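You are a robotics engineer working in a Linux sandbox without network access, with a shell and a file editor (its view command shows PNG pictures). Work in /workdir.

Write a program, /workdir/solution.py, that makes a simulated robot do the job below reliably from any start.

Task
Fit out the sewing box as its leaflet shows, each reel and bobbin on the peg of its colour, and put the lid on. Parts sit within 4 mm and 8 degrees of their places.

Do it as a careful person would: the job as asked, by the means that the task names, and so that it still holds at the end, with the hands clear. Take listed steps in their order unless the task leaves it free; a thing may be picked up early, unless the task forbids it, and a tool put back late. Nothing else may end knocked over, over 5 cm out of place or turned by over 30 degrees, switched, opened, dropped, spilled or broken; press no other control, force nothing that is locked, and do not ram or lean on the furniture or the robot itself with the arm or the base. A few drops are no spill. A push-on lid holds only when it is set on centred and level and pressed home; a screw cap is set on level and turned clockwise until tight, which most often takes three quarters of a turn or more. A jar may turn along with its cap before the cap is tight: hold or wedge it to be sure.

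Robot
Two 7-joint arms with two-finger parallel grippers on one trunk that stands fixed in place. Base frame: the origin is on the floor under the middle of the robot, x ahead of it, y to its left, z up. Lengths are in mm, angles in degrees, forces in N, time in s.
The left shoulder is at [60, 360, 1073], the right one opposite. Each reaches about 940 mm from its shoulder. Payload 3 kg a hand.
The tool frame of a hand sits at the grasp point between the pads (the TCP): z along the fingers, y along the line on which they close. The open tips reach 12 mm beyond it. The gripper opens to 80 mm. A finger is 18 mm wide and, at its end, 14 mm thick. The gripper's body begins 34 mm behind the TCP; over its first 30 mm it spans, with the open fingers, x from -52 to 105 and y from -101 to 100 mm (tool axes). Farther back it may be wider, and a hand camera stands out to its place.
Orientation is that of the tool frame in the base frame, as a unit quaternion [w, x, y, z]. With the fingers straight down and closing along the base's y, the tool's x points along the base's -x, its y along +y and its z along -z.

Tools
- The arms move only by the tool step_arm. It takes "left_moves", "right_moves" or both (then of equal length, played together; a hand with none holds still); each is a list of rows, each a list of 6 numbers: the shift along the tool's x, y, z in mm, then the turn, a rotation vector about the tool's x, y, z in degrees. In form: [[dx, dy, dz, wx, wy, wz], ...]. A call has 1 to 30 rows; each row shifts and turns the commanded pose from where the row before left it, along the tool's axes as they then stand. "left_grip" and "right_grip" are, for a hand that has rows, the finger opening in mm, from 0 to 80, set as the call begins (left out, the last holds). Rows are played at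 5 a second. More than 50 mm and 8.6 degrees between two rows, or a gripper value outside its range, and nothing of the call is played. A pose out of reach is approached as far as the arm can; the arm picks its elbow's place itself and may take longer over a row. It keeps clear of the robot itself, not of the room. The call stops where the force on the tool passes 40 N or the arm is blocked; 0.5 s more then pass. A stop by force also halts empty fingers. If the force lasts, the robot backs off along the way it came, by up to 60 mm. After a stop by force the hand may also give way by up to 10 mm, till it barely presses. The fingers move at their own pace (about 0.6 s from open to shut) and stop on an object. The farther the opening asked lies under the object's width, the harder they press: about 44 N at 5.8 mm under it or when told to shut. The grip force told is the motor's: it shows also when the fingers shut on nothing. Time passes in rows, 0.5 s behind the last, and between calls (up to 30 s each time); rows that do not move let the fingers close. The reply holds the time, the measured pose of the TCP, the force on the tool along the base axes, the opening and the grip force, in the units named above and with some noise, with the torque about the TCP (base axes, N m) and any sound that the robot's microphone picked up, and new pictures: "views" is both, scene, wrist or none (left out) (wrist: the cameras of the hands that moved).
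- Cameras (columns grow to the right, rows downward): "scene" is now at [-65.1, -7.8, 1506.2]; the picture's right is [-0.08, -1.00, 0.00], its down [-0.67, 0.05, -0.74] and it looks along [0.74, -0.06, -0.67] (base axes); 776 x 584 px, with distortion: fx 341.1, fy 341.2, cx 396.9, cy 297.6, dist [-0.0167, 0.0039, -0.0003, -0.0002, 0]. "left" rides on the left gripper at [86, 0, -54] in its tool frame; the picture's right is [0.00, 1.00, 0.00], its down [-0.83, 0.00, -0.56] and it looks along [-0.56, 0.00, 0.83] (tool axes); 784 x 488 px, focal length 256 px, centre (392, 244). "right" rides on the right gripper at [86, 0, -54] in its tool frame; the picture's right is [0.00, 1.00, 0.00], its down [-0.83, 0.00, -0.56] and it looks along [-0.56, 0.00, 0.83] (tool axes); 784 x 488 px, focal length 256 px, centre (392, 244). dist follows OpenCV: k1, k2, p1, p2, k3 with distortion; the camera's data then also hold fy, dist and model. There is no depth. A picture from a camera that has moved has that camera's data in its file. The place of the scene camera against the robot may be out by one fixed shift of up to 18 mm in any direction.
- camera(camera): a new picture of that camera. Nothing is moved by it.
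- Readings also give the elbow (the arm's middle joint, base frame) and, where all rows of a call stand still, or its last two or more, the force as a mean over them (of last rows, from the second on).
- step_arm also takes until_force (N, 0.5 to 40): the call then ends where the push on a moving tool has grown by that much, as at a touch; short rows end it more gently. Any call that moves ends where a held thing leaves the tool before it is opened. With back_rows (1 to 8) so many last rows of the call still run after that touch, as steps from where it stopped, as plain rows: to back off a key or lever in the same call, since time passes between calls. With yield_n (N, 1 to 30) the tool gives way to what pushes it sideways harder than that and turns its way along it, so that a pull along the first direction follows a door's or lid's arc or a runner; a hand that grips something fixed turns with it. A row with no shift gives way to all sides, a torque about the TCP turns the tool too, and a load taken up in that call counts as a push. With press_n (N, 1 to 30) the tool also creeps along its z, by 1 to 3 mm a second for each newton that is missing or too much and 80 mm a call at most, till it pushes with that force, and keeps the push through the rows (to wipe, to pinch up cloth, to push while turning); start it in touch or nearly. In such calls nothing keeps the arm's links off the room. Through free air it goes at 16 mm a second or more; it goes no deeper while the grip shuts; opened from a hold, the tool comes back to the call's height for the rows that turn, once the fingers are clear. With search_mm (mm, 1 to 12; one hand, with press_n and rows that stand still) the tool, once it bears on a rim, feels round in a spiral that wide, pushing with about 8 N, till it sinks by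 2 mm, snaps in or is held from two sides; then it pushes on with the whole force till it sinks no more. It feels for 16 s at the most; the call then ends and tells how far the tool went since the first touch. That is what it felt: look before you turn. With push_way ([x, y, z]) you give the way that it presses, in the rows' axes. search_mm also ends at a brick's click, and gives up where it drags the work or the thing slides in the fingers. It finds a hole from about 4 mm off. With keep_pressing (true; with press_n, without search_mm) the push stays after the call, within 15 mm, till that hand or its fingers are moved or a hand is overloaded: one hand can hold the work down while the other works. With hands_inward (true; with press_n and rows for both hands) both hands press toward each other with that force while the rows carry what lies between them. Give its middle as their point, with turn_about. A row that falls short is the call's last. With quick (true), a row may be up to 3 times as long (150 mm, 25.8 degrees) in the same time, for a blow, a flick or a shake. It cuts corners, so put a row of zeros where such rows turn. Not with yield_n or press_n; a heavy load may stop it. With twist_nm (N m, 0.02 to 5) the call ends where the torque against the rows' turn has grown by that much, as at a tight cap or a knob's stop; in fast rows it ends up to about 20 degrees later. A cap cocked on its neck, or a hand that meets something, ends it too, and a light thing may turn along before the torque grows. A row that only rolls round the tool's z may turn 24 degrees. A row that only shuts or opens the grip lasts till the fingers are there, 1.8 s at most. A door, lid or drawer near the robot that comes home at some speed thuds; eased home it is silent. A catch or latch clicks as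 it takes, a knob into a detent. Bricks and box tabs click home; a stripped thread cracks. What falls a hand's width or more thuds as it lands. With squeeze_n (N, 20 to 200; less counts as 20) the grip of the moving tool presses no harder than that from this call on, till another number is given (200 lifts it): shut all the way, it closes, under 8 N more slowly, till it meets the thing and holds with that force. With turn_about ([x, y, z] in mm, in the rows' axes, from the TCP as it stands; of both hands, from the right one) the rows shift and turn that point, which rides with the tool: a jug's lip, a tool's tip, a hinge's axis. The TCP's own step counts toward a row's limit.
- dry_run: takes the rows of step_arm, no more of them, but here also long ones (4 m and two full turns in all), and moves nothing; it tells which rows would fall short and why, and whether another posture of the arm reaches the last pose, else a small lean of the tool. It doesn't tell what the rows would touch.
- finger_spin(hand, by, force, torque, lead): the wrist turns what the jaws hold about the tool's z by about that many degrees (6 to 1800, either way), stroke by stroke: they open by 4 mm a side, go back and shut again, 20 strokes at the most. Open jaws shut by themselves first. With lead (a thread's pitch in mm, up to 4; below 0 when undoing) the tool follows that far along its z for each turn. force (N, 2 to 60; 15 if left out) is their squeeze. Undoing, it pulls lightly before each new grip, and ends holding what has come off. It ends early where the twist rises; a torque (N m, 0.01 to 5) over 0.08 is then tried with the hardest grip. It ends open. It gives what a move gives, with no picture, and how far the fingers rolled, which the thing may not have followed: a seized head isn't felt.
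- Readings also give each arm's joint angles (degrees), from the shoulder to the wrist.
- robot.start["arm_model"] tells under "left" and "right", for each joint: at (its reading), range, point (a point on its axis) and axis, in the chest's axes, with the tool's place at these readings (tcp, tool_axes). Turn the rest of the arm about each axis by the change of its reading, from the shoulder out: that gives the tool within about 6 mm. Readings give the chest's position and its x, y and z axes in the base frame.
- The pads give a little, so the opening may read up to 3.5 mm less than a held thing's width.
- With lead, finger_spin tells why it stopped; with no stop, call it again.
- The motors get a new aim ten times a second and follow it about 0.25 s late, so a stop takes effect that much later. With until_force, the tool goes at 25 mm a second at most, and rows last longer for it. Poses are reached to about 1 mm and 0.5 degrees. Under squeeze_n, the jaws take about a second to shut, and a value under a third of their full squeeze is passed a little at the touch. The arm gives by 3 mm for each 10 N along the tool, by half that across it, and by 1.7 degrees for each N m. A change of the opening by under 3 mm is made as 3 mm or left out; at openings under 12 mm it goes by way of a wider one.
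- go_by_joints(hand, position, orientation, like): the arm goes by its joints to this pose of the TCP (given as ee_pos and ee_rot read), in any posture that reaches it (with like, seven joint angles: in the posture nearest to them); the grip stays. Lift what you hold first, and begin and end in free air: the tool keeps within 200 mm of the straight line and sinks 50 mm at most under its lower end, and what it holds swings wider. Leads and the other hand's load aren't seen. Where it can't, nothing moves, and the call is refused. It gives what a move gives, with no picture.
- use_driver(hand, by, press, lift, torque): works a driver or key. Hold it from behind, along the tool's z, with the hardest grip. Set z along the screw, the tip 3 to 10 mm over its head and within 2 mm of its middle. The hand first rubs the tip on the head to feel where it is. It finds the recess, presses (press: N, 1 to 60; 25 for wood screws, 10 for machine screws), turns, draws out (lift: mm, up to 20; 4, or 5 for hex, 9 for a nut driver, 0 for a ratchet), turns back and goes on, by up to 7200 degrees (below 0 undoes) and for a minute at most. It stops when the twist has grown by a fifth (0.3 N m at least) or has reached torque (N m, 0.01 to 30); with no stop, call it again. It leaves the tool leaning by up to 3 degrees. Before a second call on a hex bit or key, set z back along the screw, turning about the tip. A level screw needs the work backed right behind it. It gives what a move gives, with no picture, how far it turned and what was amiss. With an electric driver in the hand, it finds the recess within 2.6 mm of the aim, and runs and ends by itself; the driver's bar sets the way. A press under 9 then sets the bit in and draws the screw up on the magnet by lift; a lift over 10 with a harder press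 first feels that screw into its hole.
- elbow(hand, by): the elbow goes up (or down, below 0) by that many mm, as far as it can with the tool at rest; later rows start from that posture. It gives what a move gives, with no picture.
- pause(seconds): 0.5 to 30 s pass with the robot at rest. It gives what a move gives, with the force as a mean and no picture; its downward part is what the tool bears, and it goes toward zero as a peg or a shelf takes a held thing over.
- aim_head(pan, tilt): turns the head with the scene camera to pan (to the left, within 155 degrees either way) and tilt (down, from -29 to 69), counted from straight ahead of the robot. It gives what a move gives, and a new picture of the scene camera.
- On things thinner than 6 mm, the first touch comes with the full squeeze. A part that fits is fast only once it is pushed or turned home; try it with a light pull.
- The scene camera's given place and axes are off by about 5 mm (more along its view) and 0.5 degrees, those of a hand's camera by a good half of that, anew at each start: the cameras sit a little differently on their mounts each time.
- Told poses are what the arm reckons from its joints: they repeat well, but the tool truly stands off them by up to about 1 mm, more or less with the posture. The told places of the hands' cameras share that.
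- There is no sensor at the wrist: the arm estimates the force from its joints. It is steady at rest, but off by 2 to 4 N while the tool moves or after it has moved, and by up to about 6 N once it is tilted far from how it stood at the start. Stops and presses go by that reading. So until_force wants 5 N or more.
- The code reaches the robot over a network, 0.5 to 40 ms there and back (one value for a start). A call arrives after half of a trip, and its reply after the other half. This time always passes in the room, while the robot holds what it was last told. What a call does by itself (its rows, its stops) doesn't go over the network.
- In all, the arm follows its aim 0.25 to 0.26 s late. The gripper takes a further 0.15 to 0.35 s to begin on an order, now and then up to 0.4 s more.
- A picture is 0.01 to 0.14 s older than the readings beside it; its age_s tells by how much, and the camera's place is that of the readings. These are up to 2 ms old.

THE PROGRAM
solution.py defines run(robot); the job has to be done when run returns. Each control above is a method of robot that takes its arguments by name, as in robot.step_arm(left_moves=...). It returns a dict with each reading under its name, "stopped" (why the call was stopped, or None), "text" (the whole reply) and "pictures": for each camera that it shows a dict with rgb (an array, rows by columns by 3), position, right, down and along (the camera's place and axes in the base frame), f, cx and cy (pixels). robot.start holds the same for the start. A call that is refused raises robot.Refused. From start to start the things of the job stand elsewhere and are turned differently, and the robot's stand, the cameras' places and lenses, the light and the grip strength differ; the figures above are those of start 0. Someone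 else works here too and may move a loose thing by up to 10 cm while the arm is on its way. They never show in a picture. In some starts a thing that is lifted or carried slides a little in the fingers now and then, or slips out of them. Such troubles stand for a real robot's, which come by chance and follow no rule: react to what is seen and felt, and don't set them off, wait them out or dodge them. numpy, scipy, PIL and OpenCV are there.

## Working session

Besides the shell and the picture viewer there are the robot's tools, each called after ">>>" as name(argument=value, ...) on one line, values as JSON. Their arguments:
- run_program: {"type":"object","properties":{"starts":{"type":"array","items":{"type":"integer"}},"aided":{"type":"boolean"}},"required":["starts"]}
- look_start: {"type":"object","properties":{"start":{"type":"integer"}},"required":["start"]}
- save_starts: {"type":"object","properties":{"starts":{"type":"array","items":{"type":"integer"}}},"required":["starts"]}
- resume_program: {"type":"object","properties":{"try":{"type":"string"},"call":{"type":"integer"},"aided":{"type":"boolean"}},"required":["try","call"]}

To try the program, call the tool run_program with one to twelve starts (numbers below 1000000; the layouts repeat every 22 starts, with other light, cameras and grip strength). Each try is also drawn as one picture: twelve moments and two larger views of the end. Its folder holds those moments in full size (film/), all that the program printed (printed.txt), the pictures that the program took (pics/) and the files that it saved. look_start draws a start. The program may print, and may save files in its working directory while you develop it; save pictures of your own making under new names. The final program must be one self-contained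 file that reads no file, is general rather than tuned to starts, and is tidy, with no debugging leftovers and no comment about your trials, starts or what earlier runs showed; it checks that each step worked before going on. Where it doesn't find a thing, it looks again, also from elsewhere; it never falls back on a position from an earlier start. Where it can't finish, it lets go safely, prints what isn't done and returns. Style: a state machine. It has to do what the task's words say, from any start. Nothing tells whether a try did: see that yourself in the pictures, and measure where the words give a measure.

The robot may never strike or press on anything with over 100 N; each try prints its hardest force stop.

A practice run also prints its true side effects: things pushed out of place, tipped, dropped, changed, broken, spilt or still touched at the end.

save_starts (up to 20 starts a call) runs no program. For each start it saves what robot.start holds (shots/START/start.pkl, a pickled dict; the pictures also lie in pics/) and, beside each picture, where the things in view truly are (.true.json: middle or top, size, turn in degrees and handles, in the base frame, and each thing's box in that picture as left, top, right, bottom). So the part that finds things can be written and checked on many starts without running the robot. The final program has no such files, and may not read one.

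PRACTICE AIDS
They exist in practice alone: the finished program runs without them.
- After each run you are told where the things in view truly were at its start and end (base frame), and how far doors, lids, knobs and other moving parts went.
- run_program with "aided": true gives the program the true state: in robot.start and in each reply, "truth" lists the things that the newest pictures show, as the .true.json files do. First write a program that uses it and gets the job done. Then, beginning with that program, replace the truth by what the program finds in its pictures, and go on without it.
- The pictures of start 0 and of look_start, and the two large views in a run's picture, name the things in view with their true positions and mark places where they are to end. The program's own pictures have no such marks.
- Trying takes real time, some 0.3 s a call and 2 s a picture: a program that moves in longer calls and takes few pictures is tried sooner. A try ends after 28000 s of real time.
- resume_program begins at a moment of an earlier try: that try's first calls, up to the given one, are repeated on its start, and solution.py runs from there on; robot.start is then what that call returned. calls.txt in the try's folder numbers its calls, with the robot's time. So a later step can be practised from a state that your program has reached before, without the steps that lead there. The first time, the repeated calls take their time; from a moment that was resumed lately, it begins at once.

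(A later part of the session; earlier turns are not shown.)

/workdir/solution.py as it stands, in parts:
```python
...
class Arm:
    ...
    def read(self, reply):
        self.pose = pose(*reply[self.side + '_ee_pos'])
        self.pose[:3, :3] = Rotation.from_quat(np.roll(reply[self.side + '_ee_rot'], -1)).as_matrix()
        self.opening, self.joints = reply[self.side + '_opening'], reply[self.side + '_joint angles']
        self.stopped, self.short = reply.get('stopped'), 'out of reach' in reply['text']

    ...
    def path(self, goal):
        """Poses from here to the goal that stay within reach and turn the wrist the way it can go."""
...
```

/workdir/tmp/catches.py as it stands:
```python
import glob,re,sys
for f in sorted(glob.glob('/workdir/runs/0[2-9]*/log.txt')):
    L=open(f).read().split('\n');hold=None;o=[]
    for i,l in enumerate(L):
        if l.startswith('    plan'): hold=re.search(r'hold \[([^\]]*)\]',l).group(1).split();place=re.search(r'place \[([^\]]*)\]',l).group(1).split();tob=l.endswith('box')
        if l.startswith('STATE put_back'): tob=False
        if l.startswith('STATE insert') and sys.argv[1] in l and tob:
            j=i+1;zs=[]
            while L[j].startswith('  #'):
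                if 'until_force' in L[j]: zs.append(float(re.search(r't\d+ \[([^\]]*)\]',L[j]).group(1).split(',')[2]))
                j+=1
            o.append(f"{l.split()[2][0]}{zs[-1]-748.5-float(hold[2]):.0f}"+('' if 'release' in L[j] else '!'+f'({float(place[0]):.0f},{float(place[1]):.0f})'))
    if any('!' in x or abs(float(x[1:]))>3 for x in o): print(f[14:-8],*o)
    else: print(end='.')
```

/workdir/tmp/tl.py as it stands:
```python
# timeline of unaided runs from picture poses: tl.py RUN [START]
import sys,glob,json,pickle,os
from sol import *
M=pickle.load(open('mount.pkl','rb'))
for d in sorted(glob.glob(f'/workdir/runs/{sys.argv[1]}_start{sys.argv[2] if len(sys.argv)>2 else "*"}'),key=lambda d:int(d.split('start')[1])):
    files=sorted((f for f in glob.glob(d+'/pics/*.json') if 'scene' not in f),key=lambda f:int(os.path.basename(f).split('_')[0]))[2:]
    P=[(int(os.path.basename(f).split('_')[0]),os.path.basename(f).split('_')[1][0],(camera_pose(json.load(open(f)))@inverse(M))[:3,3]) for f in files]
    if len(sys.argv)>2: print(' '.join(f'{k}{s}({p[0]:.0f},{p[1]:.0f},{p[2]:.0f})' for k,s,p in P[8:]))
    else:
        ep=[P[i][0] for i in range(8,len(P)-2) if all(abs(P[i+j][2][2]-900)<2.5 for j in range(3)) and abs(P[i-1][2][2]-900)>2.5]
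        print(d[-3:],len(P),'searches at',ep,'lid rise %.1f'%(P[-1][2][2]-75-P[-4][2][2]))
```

View /workdir/tmp/a.png

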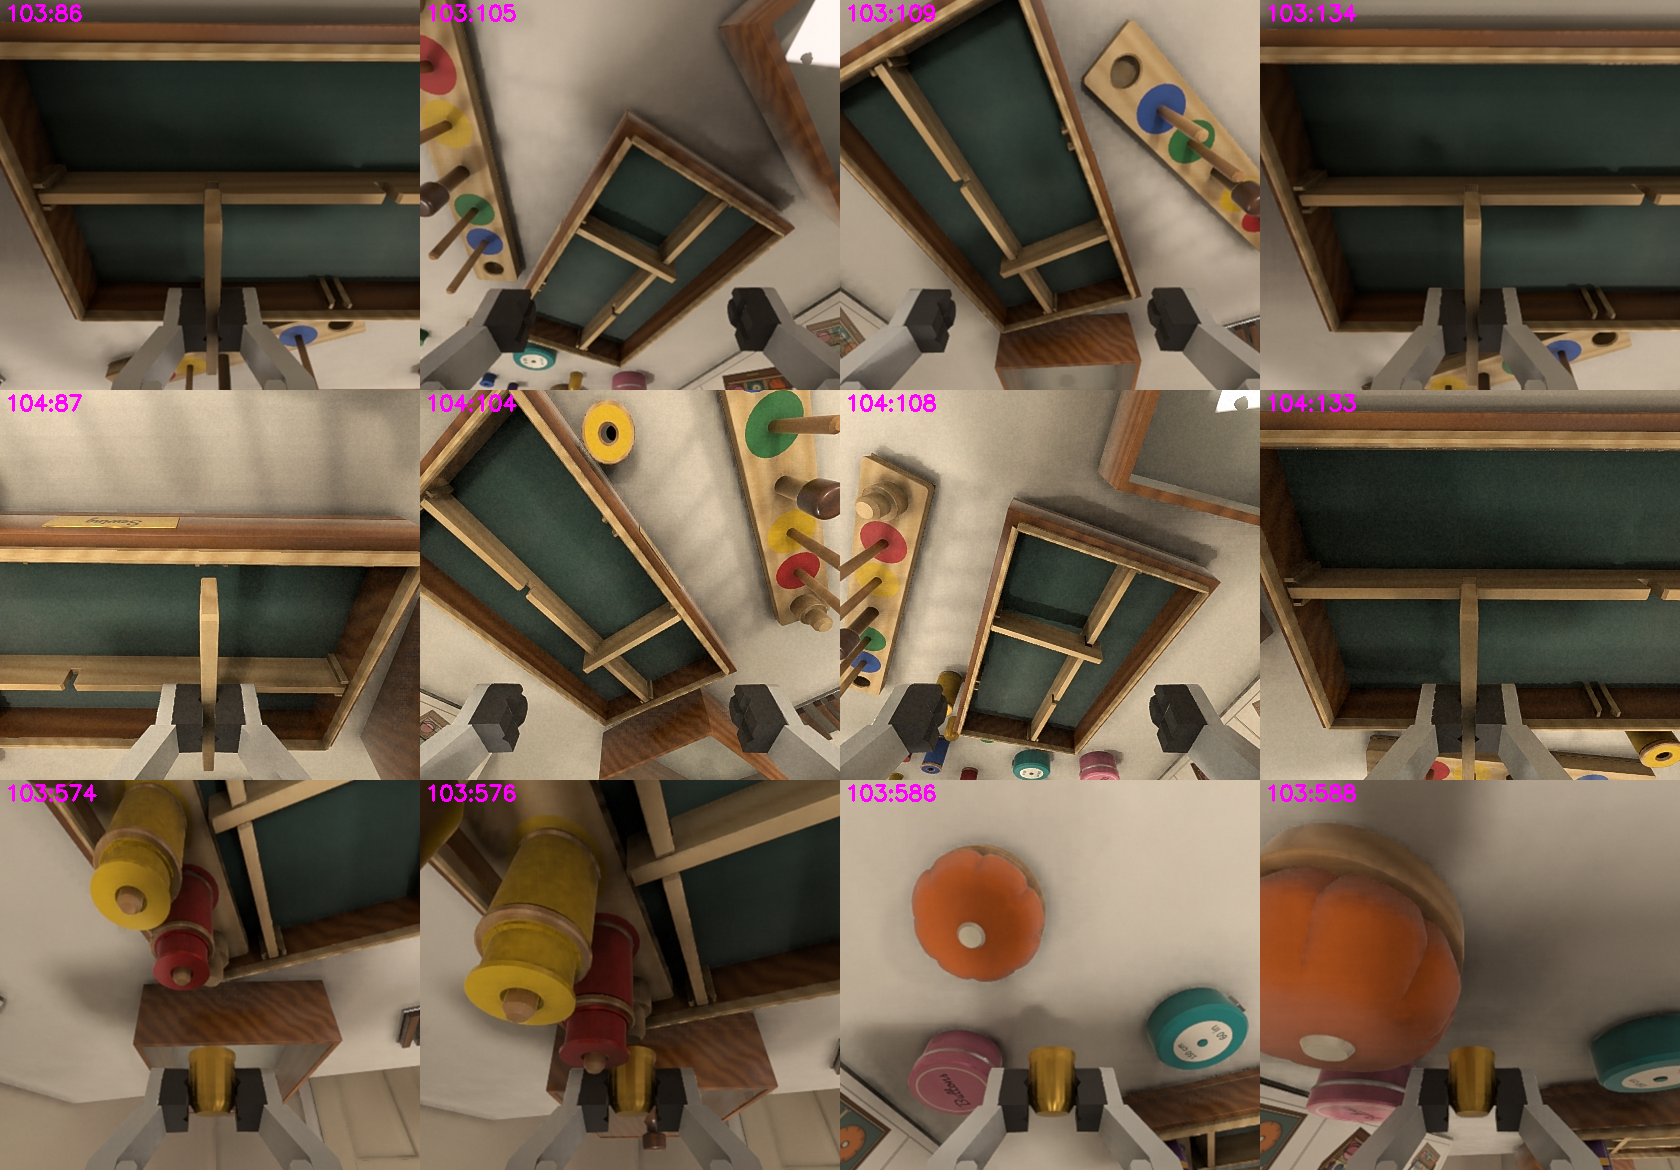

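```bash
cd /workdir/tmp; export OMP_NUM_THREADS=1 OPENBLAS_NUM_THREADS=1; python3 catches.py short; echo; for r in 034 035 036 037 038 039 040; do python3 tl.py $r 2>/dev/null; done; grep -n "def divider\|def box_solids" -A22 ../src/p2_models.py | cut -d- -f2- | cut -c1-150 | head -70; grep -n "^[A-Z_, ]* = " ../src/p2_models.py | cut -c1-160
```

```text
021_start59 f-1 s6!(-180,-5) s-1
021_start60 f24!(-0,0) f1 s-0
021_start61 f-1 s4
..022_start64 f7!(-0,5)
.......024_start19 f29!(180,-15)
024_start6 f30!(-180,-15) f30!(-180,-15) f30!(-180,-15) f30!(-180,-15) f29!(-180,-15) f0
025_start12 s9!(-0,20)
.........027_start8 f0 s25!(1,5) s1
....029_start70 f21!(-0,0) f18 f1 s-0
..029_start76 f-1 s7
.030_start78 f23!(1,0) f21!(1,0) f24!(1,0) f23!(1,0) f24!(1,0) f1 s1
...............043_start82 f-1 s30!(1,10)
043_start83 f7 s9!(0,5)
043_start99 f22!(0,-5) f2 s30!(-5,5)
044_start82 f-0 s1!(6,10)
044_start83 f-0 f13 f-0 s1
.045_start37 f8 s-0
045_start52 f-1 s-0 f25!(0,5) f18!(0,5) f18!(0,5) f18!(0,5) f18!(0,5)

t92 149 searches at [279, 457, 483, 511] lid rise 25.0
t93 124 searches at [] lid rise 25.1
t94 151 searches at [57, 504, 534] lid rise 26.3
t95 132 searches at [283, 297] lid rise 27.1
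t96 120 searches at [151] lid rise 26.1
t97 127 searches at [214] lid rise 26.1
t98 129 searches at [192] lid rise 25.1
t99 375 searches at [167, 213, 262, 303, 343, 383, 426, 479, 521, 560, 678, 692, 811, 1069, 1208, 1289] lid rise 20.6
t99 28 searches at [] lid rise 5.1
t99 4 searches at [] lid rise -66.0
t99 9 searches at [] lid rise -77.8
t99 6 searches at [] lid rise -65.7
20:def box_solids():
    ribs = [block((CROSS_X + k * 3.1, CROSS_X + k * 6.4), (s * 109, s * 113), (FLOOR, 28), 'beech')
            for s in (1, -1) for k in (1, -1)]
    ribs += [block((-64, -60), (s * GROOVE_Y + k * 3.1, s * GROOVE_Y + k * 6.4), (FLOOR, 28), 'beech')
             for s in (1, -1) for k in (1, -1)]
    return (frame((72, 121.5), INSIDE, (0, WALL_TOP), 'walnut')
            + frame((67.3, 116.4), (63.7, 112.7), (WALL_TOP, LIP_TOP), 'beech')
            + [block((-64, 64), (-113.2, 113.2), (0, FLOOR), 'felt')] + ribs)


def lid_solids():
    return frame((72, 121.5), (67, 116.4), (0, 54), 'walnut') + [
        block((-67, 67), (-116.4, 116.4), (51, 54.05), 'glass'),
        turned([(10, 54), (6, 64)], 'walnut'), turned([(11.5, 64.5), (11.5, 75), (9.5, 77.5)], 'walnut')]


36:def divider_solids(half, notches, notched, whole):
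    def piece(ys, zs):
        return Solid(np.array([(x, np.clip(y, bevel - half, half - bevel), np.clip(z, 1 - bevel, 21 + bevel))
                               for x, y, z, bevel in itertools.product((-2.5, 2.5), ys, zs, (0, 1))]), 'beech')
    ends = [-half, *[n + s * 3.1 for n in notches for s in (-1, 1)], half]
    return [piece((-half, half), whole)] + [piece(ends[i:i + 2], notched) for i in range(0, len(ends), 2)]


def holder_solids(filled):
    solids = [block((x + s * 2.7, x + s * 10.7), (-38, 38), (2, 11), 'rail') for x in SLOTS.values() for s in (1, -1)]
    if filled:
        solids += [block((x - 2.5, x + 2.5), (-half, half), (SLOT_FLOOR, SLOT_FLOOR + 22), 'beech')
                   for x, half in zip(SLOTS.values(), (112.5, 44, 44))]
    return solids


def rack_solids():
    solids = [block((-18.8, 18.8), (-111.8, 111.8), (1, BOARD), 'beech'),
              drum(8.5, BOARD, BOARD + 0.1, 'socket', y=-POST_Y),
              drum(9.4, BOARD, 27, 'beech', y=POST_Y), drum(6, 27, 41, 'beech', y=POST_Y),
              drum(4.6, BOARD, 44, 'walnut'), turned([(7.8, 44), (7.8, 57.5), (5.8, 60)], 'walnut')]
    for colour, y in PEGS.items():
        solids += [drum(14.6, BOARD, BOARD + 0.2, colour, y=y), turned([(3, BOARD), (3, 63), (1.8, 66)], 'beech', y=y)]
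6:STUFF = {
13:PEGS = {'red': 64.0, 'yellow': 32.0, 'green': -32.0, 'blue': -64.0}
14:FLOOR, WALL_TOP, LIP_TOP, BOARD, SOCKET = 8.0, 30.0, 35.0, 14.0, 10.0
15:SLOTS, SLOT_FLOOR = {'long divider': 34.0, 'first short divider': 0.0, 'second short divider': -34.0}, 4.0
16:INSIDE = (64.0, 113.2)
17:CROSS_X, GROOVE_Y, RACK_X, POST_Y = 13.6, 38.2, 44.0, 96.0
```

>>> run_program(starts=[108,109])

```text
start 108: the program ran to its end; ended at 1480 s after 695 calls; force stops 0; side effects: none; picture: runs/048_start108/film.png
truly, at the start (base frame, mm): long divider middle [664.0, 274.0, 755.0], turned -66.0 degrees; short divider middle [602.0, 246.0, 755.0], turned -66.0 degrees; short divider middle [633.0, 260.0, 755.0], turned -66.0 degrees; peg rack middle [686.0, -3.0, 773.0], turned -86.0 degrees; cotton reel middle [683.0, -286.0, 758.0], turned 74.0 degrees; plastic bobbin middle [694.0, -148.0, 746.0], turned 94.0 degrees; cotton reel middle [674.0, -192.0, 758.0], turned 100.0 degrees; plastic bobbin middle [586.0, -257.0, 746.0], turned 114.0 degrees; cotton reel middle [729.0, -357.0, 758.0], turned 113.0 degrees; plastic bobbin middle [582.0, -84.0, 746.0], turned 100.0 degrees; cotton reel middle [730.0, -302.0, 758.0], turned 71.0 degrees; plastic bobbin middle [639.0, -232.0, 746.0], turned 85.0 degrees; brass thimble middle [775.0, -256.0, 751.0], turned 74.0 degrees; needle case middle [681.0, -237.0, 768.0], turned 71.0 degrees; felt pincushion middle [910.0, -302.0, 758.0], turned -101.0 degrees; round tape measure middle [779.0, -194.0, 750.0], turned -89.0 degrees
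truly, at the end (base frame, mm): long divider middle [780.0, -8.0, 759.0], turned -89.0 degrees; short divider middle [747.0, -47.0, 759.0], turned 1.0 degrees; short divider middle [747.0, 30.0, 759.0], turned 1.0 degrees; peg rack middle [812.0, -7.0, 781.0], turned -89.0 degrees; cotton reel middle [811.0, 58.0, 780.0], turned 77.0 degrees; plastic bobbin middle [811.0, 57.0, 804.0], turned 75.0 degrees; cotton reel middle [811.0, 26.0, 780.0], turned 21.0 degrees; plastic bobbin middle [811.0, 25.0, 804.0], turned 116.0 degrees; cotton reel middle [812.0, -38.0, 780.0], turned 124.0 degrees; plastic bobbin middle [812.0, -39.0, 804.0], turned 91.0 degrees; cotton reel middle [813.0, -70.0, 780.0], turned 91.0 degrees; plastic bobbin middle [813.0, -71.0, 804.0], turned 127.0 degrees; brass thimble middle [810.0, 89.0, 787.0], turned 96.0 degrees; needle case middle [813.0, -103.0, 780.0], turned 95.0 degrees; felt pincushion middle [738.0, 70.0, 766.0], turned -121.0 degrees; round tape measure middle [740.0, -8.0, 758.0], turned -88.0 degrees

start 109: the program ran to its end; ended at 953 s after 482 calls; force stops 0; side effects: none; picture: runs/048_start109/film.png
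truly, at the start (base frame, mm): long divider middle [671.0, 252.0, 755.0], turned -104.0 degrees; short divider middle [605.0, 268.0, 755.0], turned -104.0 degrees; short divider middle [638.0, 260.0, 755.0], turned -104.0 degrees; peg rack middle [626.0, -26.0, 773.0], turned -73.0 degrees; cotton reel middle [830.0, -330.0, 758.0], turned 56.0 degrees; plastic bobbin middle [722.0, -171.0, 746.0], turned 76.0 degrees; cotton reel middle [668.0, -188.0, 758.0], turned 90.0 degrees; plastic bobbin middle [664.0, -261.0, 746.0], turned 87.0 degrees; cotton reel middle [686.0, -382.0, 758.0], turned 55.0 degrees; plastic bobbin middle [616.0, -205.0, 746.0], turned 76.0 degrees; cotton reel middle [734.0, -218.0, 758.0], turned 119.0 degrees; plastic bobbin middle [593.0, -276.0, 746.0], turned 116.0 degrees; brass thimble middle [720.0, -275.0, 751.0], turned 74.0 degrees; needle case middle [769.0, -331.0, 768.0], turned 86.0 degrees; felt pincushion middle [947.0, -320.0, 758.0], turned -93.0 degrees; round tape measure middle [804.0, -216.0, 750.0], turned -108.0 degrees
truly, at the end (base frame, mm): long divider middle [777.0, -9.0, 759.0], turned -89.0 degrees; short divider middle [745.0, -49.0, 759.0], turned 1.0 degrees; short divider middle [743.0, 28.0, 759.0], turned 1.0 degrees; peg rack middle [809.0, -8.0, 781.0], turned -89.0 degrees; cotton reel middle [809.0, 56.0, 780.0], turned 77.0 degrees; plastic bobbin middle [808.0, 56.0, 804.0], turned 56.0 degrees; cotton reel middle [809.0, 24.0, 780.0], turned 101.0 degrees; plastic bobbin middle [808.0, 24.0, 804.0], turned 87.0 degrees; cotton reel middle [810.0, -40.0, 780.0], turned 75.0 degrees; plastic bobbin middle [810.0, -40.0, 804.0], turned 76.0 degrees; cotton reel middle [810.0, -72.0,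 780.0], turned 130.0 degrees; plastic bobbin middle [810.0, -72.0, 804.0], turned 138.0 degrees; brass thimble middle [808.0, 89.0, 787.0], turned 85.0 degrees; needle case middle [810.0, -104.0, 780.0], turned 107.0 degrees; felt pincushion middle [735.0, 67.0, 766.0], turned -122.0 degrees; round tape measure middle [737.0, -10.0, 758.0], turned -89.0 degrees
```

```bash
cd /workdir/tmp; export OMP_NUM_THREADS=1 OPENBLAS_NUM_THREADS=1; python3 fin.py 048; python3 tl.py 048; python3 tl.py 048 108
```

```text
048_start108 printed[] lid 0.90 [764.4  -9.4 771.5] lean 0.3 yaw 1.1 | box 0.68 [767.4  -8.6 740.9] tin 0.93 off [ 0.3 -0.5  0.7] lean 0.4
048_start109 printed[] lid 0.98 [765.3  -9.3 771.2] lean 0.9 yaw 0.8 | box 0.66 [765.1  -9.6 740.8] tin 1.00 off [ 0.2 -0.9  1.8] lean 0.5
108 201 searches at [114, 162, 301, 498, 544] lid rise 26.0
109 131 searches at [502] lid rise 25.9
35l(761,-9,851) 41l(742,-11,860) 45l(626,356,844) 47l(625,354,781) 52l(625,355,765) 60l(805,80,836) 63l(806,81,806) 71l(806,80,845) 74l(632,260,849) 76l(631,259,782) 81l(631,259,769) 87l(774,26,842) 89l(772,27,809) 97l(772,28,850) 100l(596,255,849) 102l(596,254,781) 107l(596,255,769) 114l(665,169,900) 116l(725,98,900) 118l(666,28,899) 121l(642,81,851) 123l(617,127,851) 125l(647,171,851) 128l(700,165,850) 130l(719,115,885) 134l(640,124,834) 136l(640,124,765) 140l(640,123,755) 147l(593,-131,803) 149l(592,-132,771) 162r(593,-221,898) 164r(652,-151,898) 166r(592,-80,898) 169r(587,-106,850) 171r(563,-152,850) 173r(594,-196,850) 175r(647,-189,850) 178r(664,-139,850) 180r(640,-174,834) 182r(640,-173,764) 187r(640,-173,753) 204l(580,39,1011) 209l(753,-48,838) 211l(753,-49,807) 219l(754,-50,845) 221l(746,-42,862) 223l(742,-3,861) 225l(776,38,860) 228l(786,45,862) 230l(774,9,862) 236r(688,-7,870) 238r(686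,-5,820) 242r(686,-5,791) 248r(838,-11,869) 250r(837,-10,835) 258r(836,-10,873) 260r(747,-10,849) 266r(712,-11,861) 268r(682,-286,853) 270r(680,-287,793) 274r(681,-287,771) 279r(808,54,886) 282r(809,54,854) 289r(810,56,872) 295l(672,-192,852) 301r(653,-263,899) 303r(713,-193,899) 305r(653,-122,899) 309r(720,-202,848) 311r(721,-201,792) 315r(721,-201,766) 320r(810,23,882) 322r(811,23,850) 330r(811,23,867) 332r(734,33,860) 334r(715,-16,860) 336r(751,-56,860) 338r(791,-48,860) 341r(775,-12,860) 343r(729,-357,849) 345r(728,-360,793) 349r(729,-359,768) 355r(809,-40,881) 357r(810,-40,849) 364r(812,-38,867) 366r(729,-302,848) 368r(729,-304,793) 372r(729,-303,767) 378r(812,-72,880) 380r(812,-72,849) 387r(812,-72,866) 389r(693,-149,838) 391r(693,-149,769) 395r(694,-149,756) 401r(811,56,871) 403r(811,57,838) 410r(810,57,891) 415l(586,-256,834) 417l(584,-257,769) 422l(584,-259,755) 427l(809,26,869) 429l(809,24,837) 436l(810,23,890) 440r(584,-86,838) 443r(582,-86,769) 447r(583,-85,755) 452r(813,-41,870) 454r(812,-39,837) 461r(811,-39,890) 463r(639,-233,836) 465r(638,-234,769) 469r(638,-233,755) 475r(813,-71,869) 477r(813,-71,837) 484r(814,-71,889) 486r(682,-238,863) 488r(681,-239,812) 492r(681,-238,782) 498r(705,-263,898) 500r(765,-193,899) 502r(704,-122,899) 505r(675,-200,872) 507r(641,-242,850) 509r(664,-291,851) 511r(717,-293,851) 513r(743,-248,872) 515r(687,-263,837) 517r(688,-264,772) 521r(687,-263,755) 526r(594,-3,832) 529r(594,-3,800) 534r(593,-2,829) 536r(593,-2,798) 544r(580,-80,898) 546r(639,-11,898) 548r(579,60,898) 550r(736,33,859) 552r(717,-17,860) 554r(752,-56,860) 556r(792,-48,861) 559r(776,-11,860) 561r(594,1,862) 563r(592,1,812) 567r(592,1,782) 573r(813,-103,844) 575r(814,-103,813) 582r(814,-104,868) 585r(736,35,860) 587r(717,-15,860) 589r(752,-55,860) 591r(793,-47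,859) 593r(776,-10,859) 595r(774,-257,835) 597r(774,-258,778) 601r(775,-259,756) 606r(635,29,803) 608r(634,29,771) 616r(634,29,830) 620l(632,32,836) 622l(632,31,778) 626l(632,30,755) 631l(808,91,845) 633l(808,90,813) 640l(807,87,867) 643l(736,-49,862) 645l(716,-0,862) 647l(750,40,862) 649l(784,37,861) 651l(768,1,861) 657r(913,-302,849) 659r(912,-301,793) 663r(913,-301,770) 669r(740,68,846) 671r(740,70,811) 678r(741,69,869) 680r(777,-196,845) 682r(777,-196,777) 686r(779,-196,763) 691r(739,-8,838) 693r(740,-9,806) 700r(738,-10,860) 703r(874,-191,850) 705r(872,-190,784) 710r(872,-191,769) 716r(743,-86,844) 718r(742,-87,813) 725r(743,-87,869) 729l(830,278,892) 731l(830,277,835) 735l(830,276,811) 741l(764,-7,887) 743l(763,-9,853) 753l(764,-9,912)
```

View /workdir/tmp/a.png

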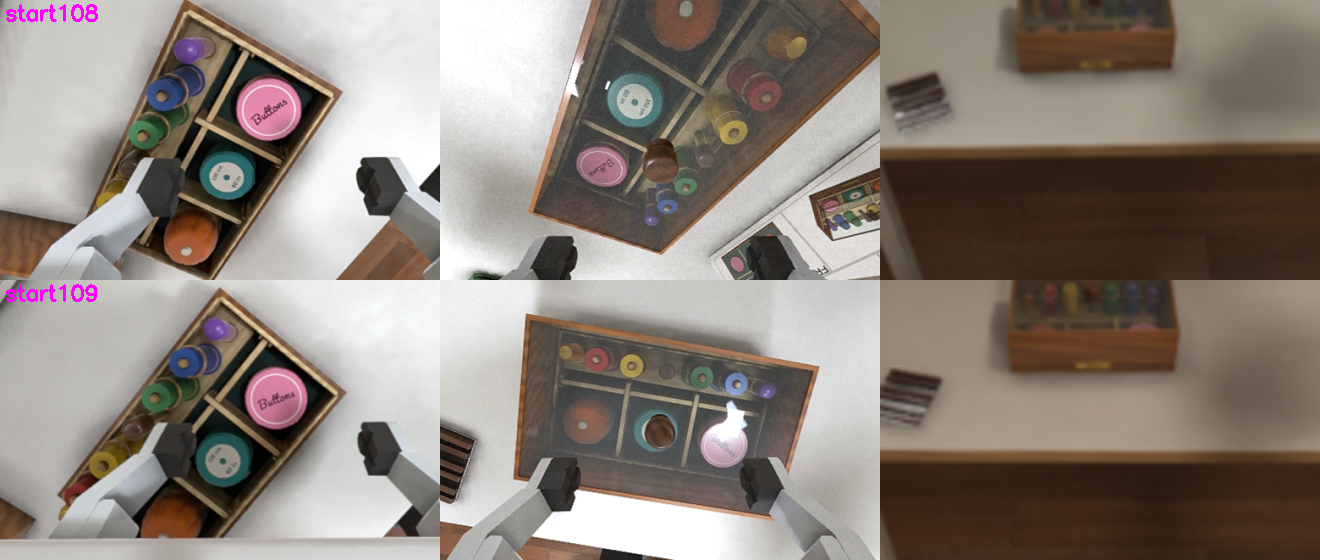

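```bash
cd /workdir/tmp; export OMP_NUM_THREADS=1 OPENBLAS_NUM_THREADS=1; python3 tl.py 048 109 | tr ' ' '\n' | awk -F'[lr]' '$1>470 && $1<545' | tr '\n' ' '; echo
python3 - <<'EOF'
import cv2,glob,numpy as np,os
def pics(d): return sorted((int(os.path.basename(f).split('_')[0]),f) for f in glob.glob(f'/workdir/runs/{d}/pics/*.png') if 'scene' not in f)
rows=[]
for d,k in (('046_start102',209),('048_start108',114),('048_start108',498),('048_start109',502)):
    P=pics(d);i=[p[0] for p in P].index(k);r=[]
    for kk,f in (P[i-1],P[i+1],P[i+3],P[i+4]):
        im=cv2.resize(cv2.imread(f)[20:430,110:674],(400,290),interpolation=cv2.INTER_AREA);cv2.putText(im,f'{d[-3:]}:{kk}',(5,20),0,.7,(255,0,255),2);r.append(im)
    rows.append(np.hstack(r))
cv2.imwrite('a.png',np.vstack(rows))
EOF
cmp ../solution.py final_v2.py && echo same; cmp ../solution.py ../runs/048_start109/solution.py && echo tested
grep -n -i "trial [0-9]\|start [0-9]\|earlier run\|TODO\|debug\|print(\|open(" ../solution.py
python3 - <<'EOF'
import ast,re,collections
s=open('/workdir/solution.py').read();t=ast.parse(s);w=collections.Counter(re.findall(r'\w+',s))
names=[n.name for n in ast.walk(t) if isinstance(n,(ast.FunctionDef,ast.ClassDef))]+[x.id for n in t.body if isinstance(n,ast.Assign) for x in ast.walk(n.targets[0]) if isinstance(x,ast.Name)]
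print('unused:',[n for n in names if w[n]<2 and not n.startswith('__')])
EOF
```

```text
471r(739,-10,861) 473r(902,-198,851) 475r(899,-200,785) 479r(899,-200,769) 485r(740,-87,844) 487r(741,-87,813) 495r(740,-87,869) 499l(824,286,893) 502l(730,355,900) 504l(790,284,900) 506l(731,213,900) 509l(910,316,895) 511l(910,316,835) 516l(910,317,816) 522l(766,-9,891) 524l(767,-9,858) 533l(767,-8,917) 
same
tested
2024:        print(f'Stopped, {reason}. Not done: {", ".join(name for name in self.steps if name not in self.fitted)}.')
unused: []
```

View /workdir/tmp/a.png

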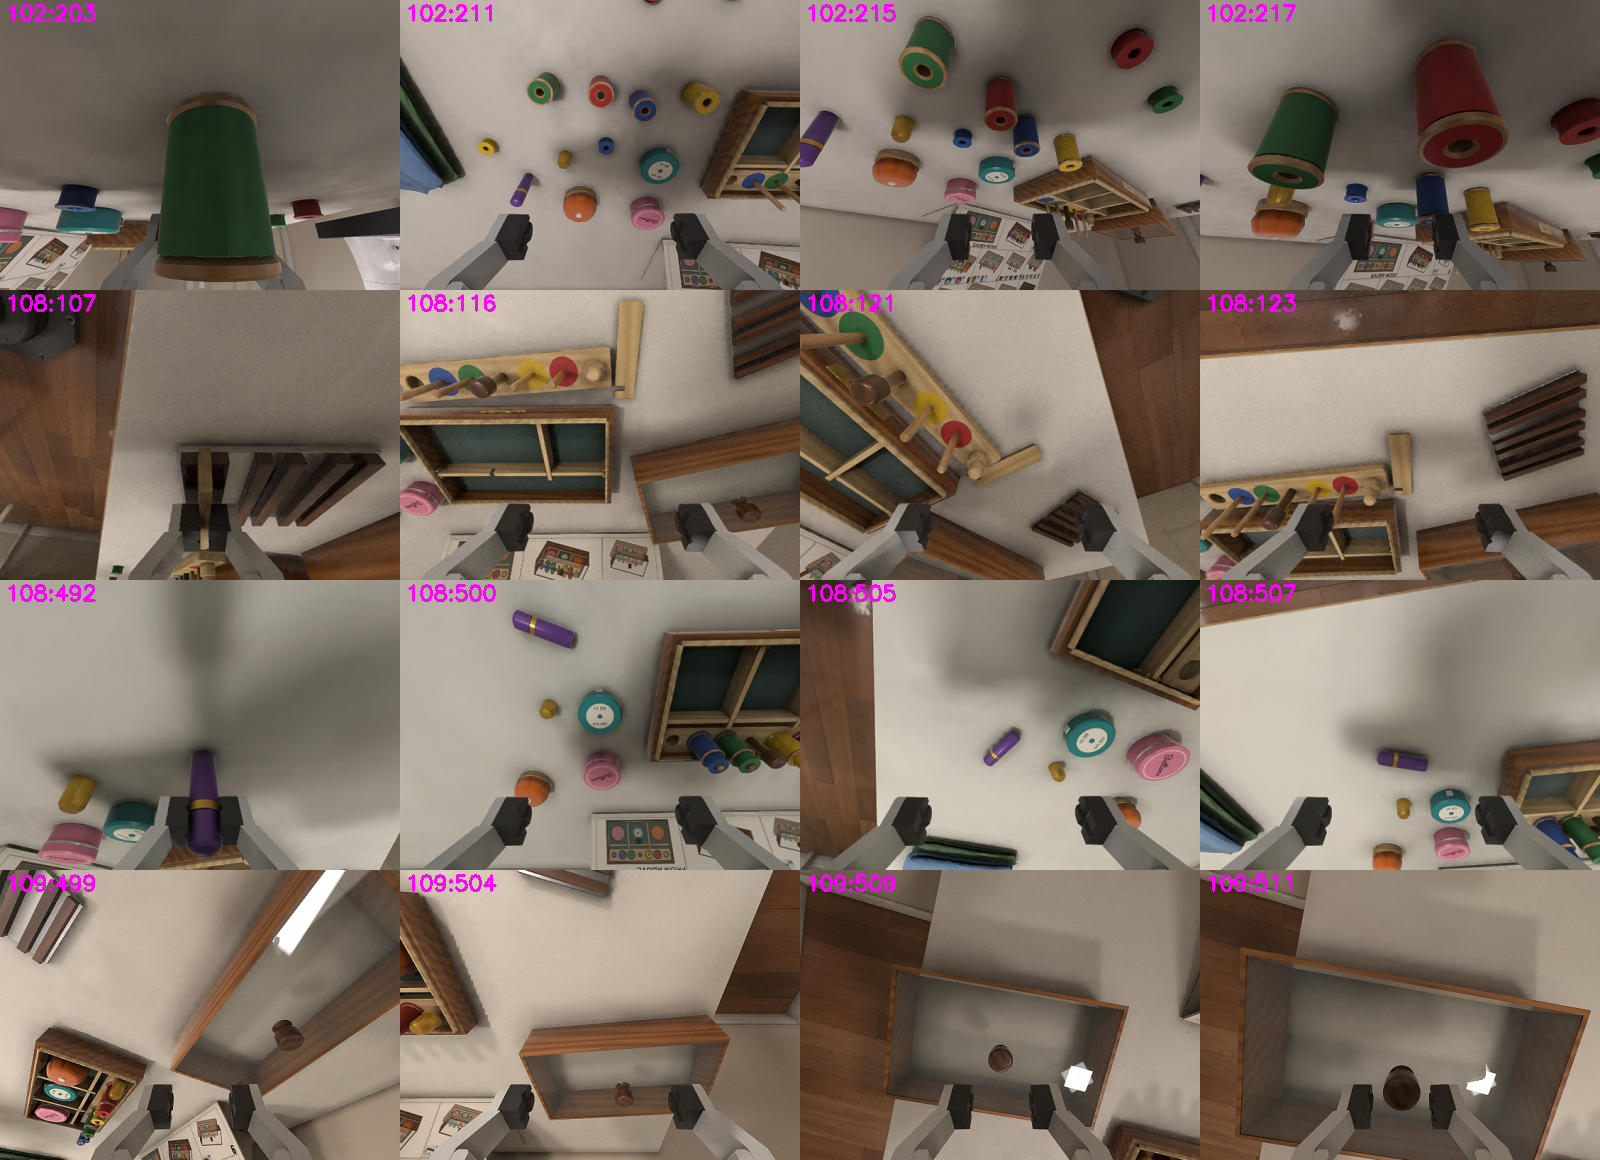

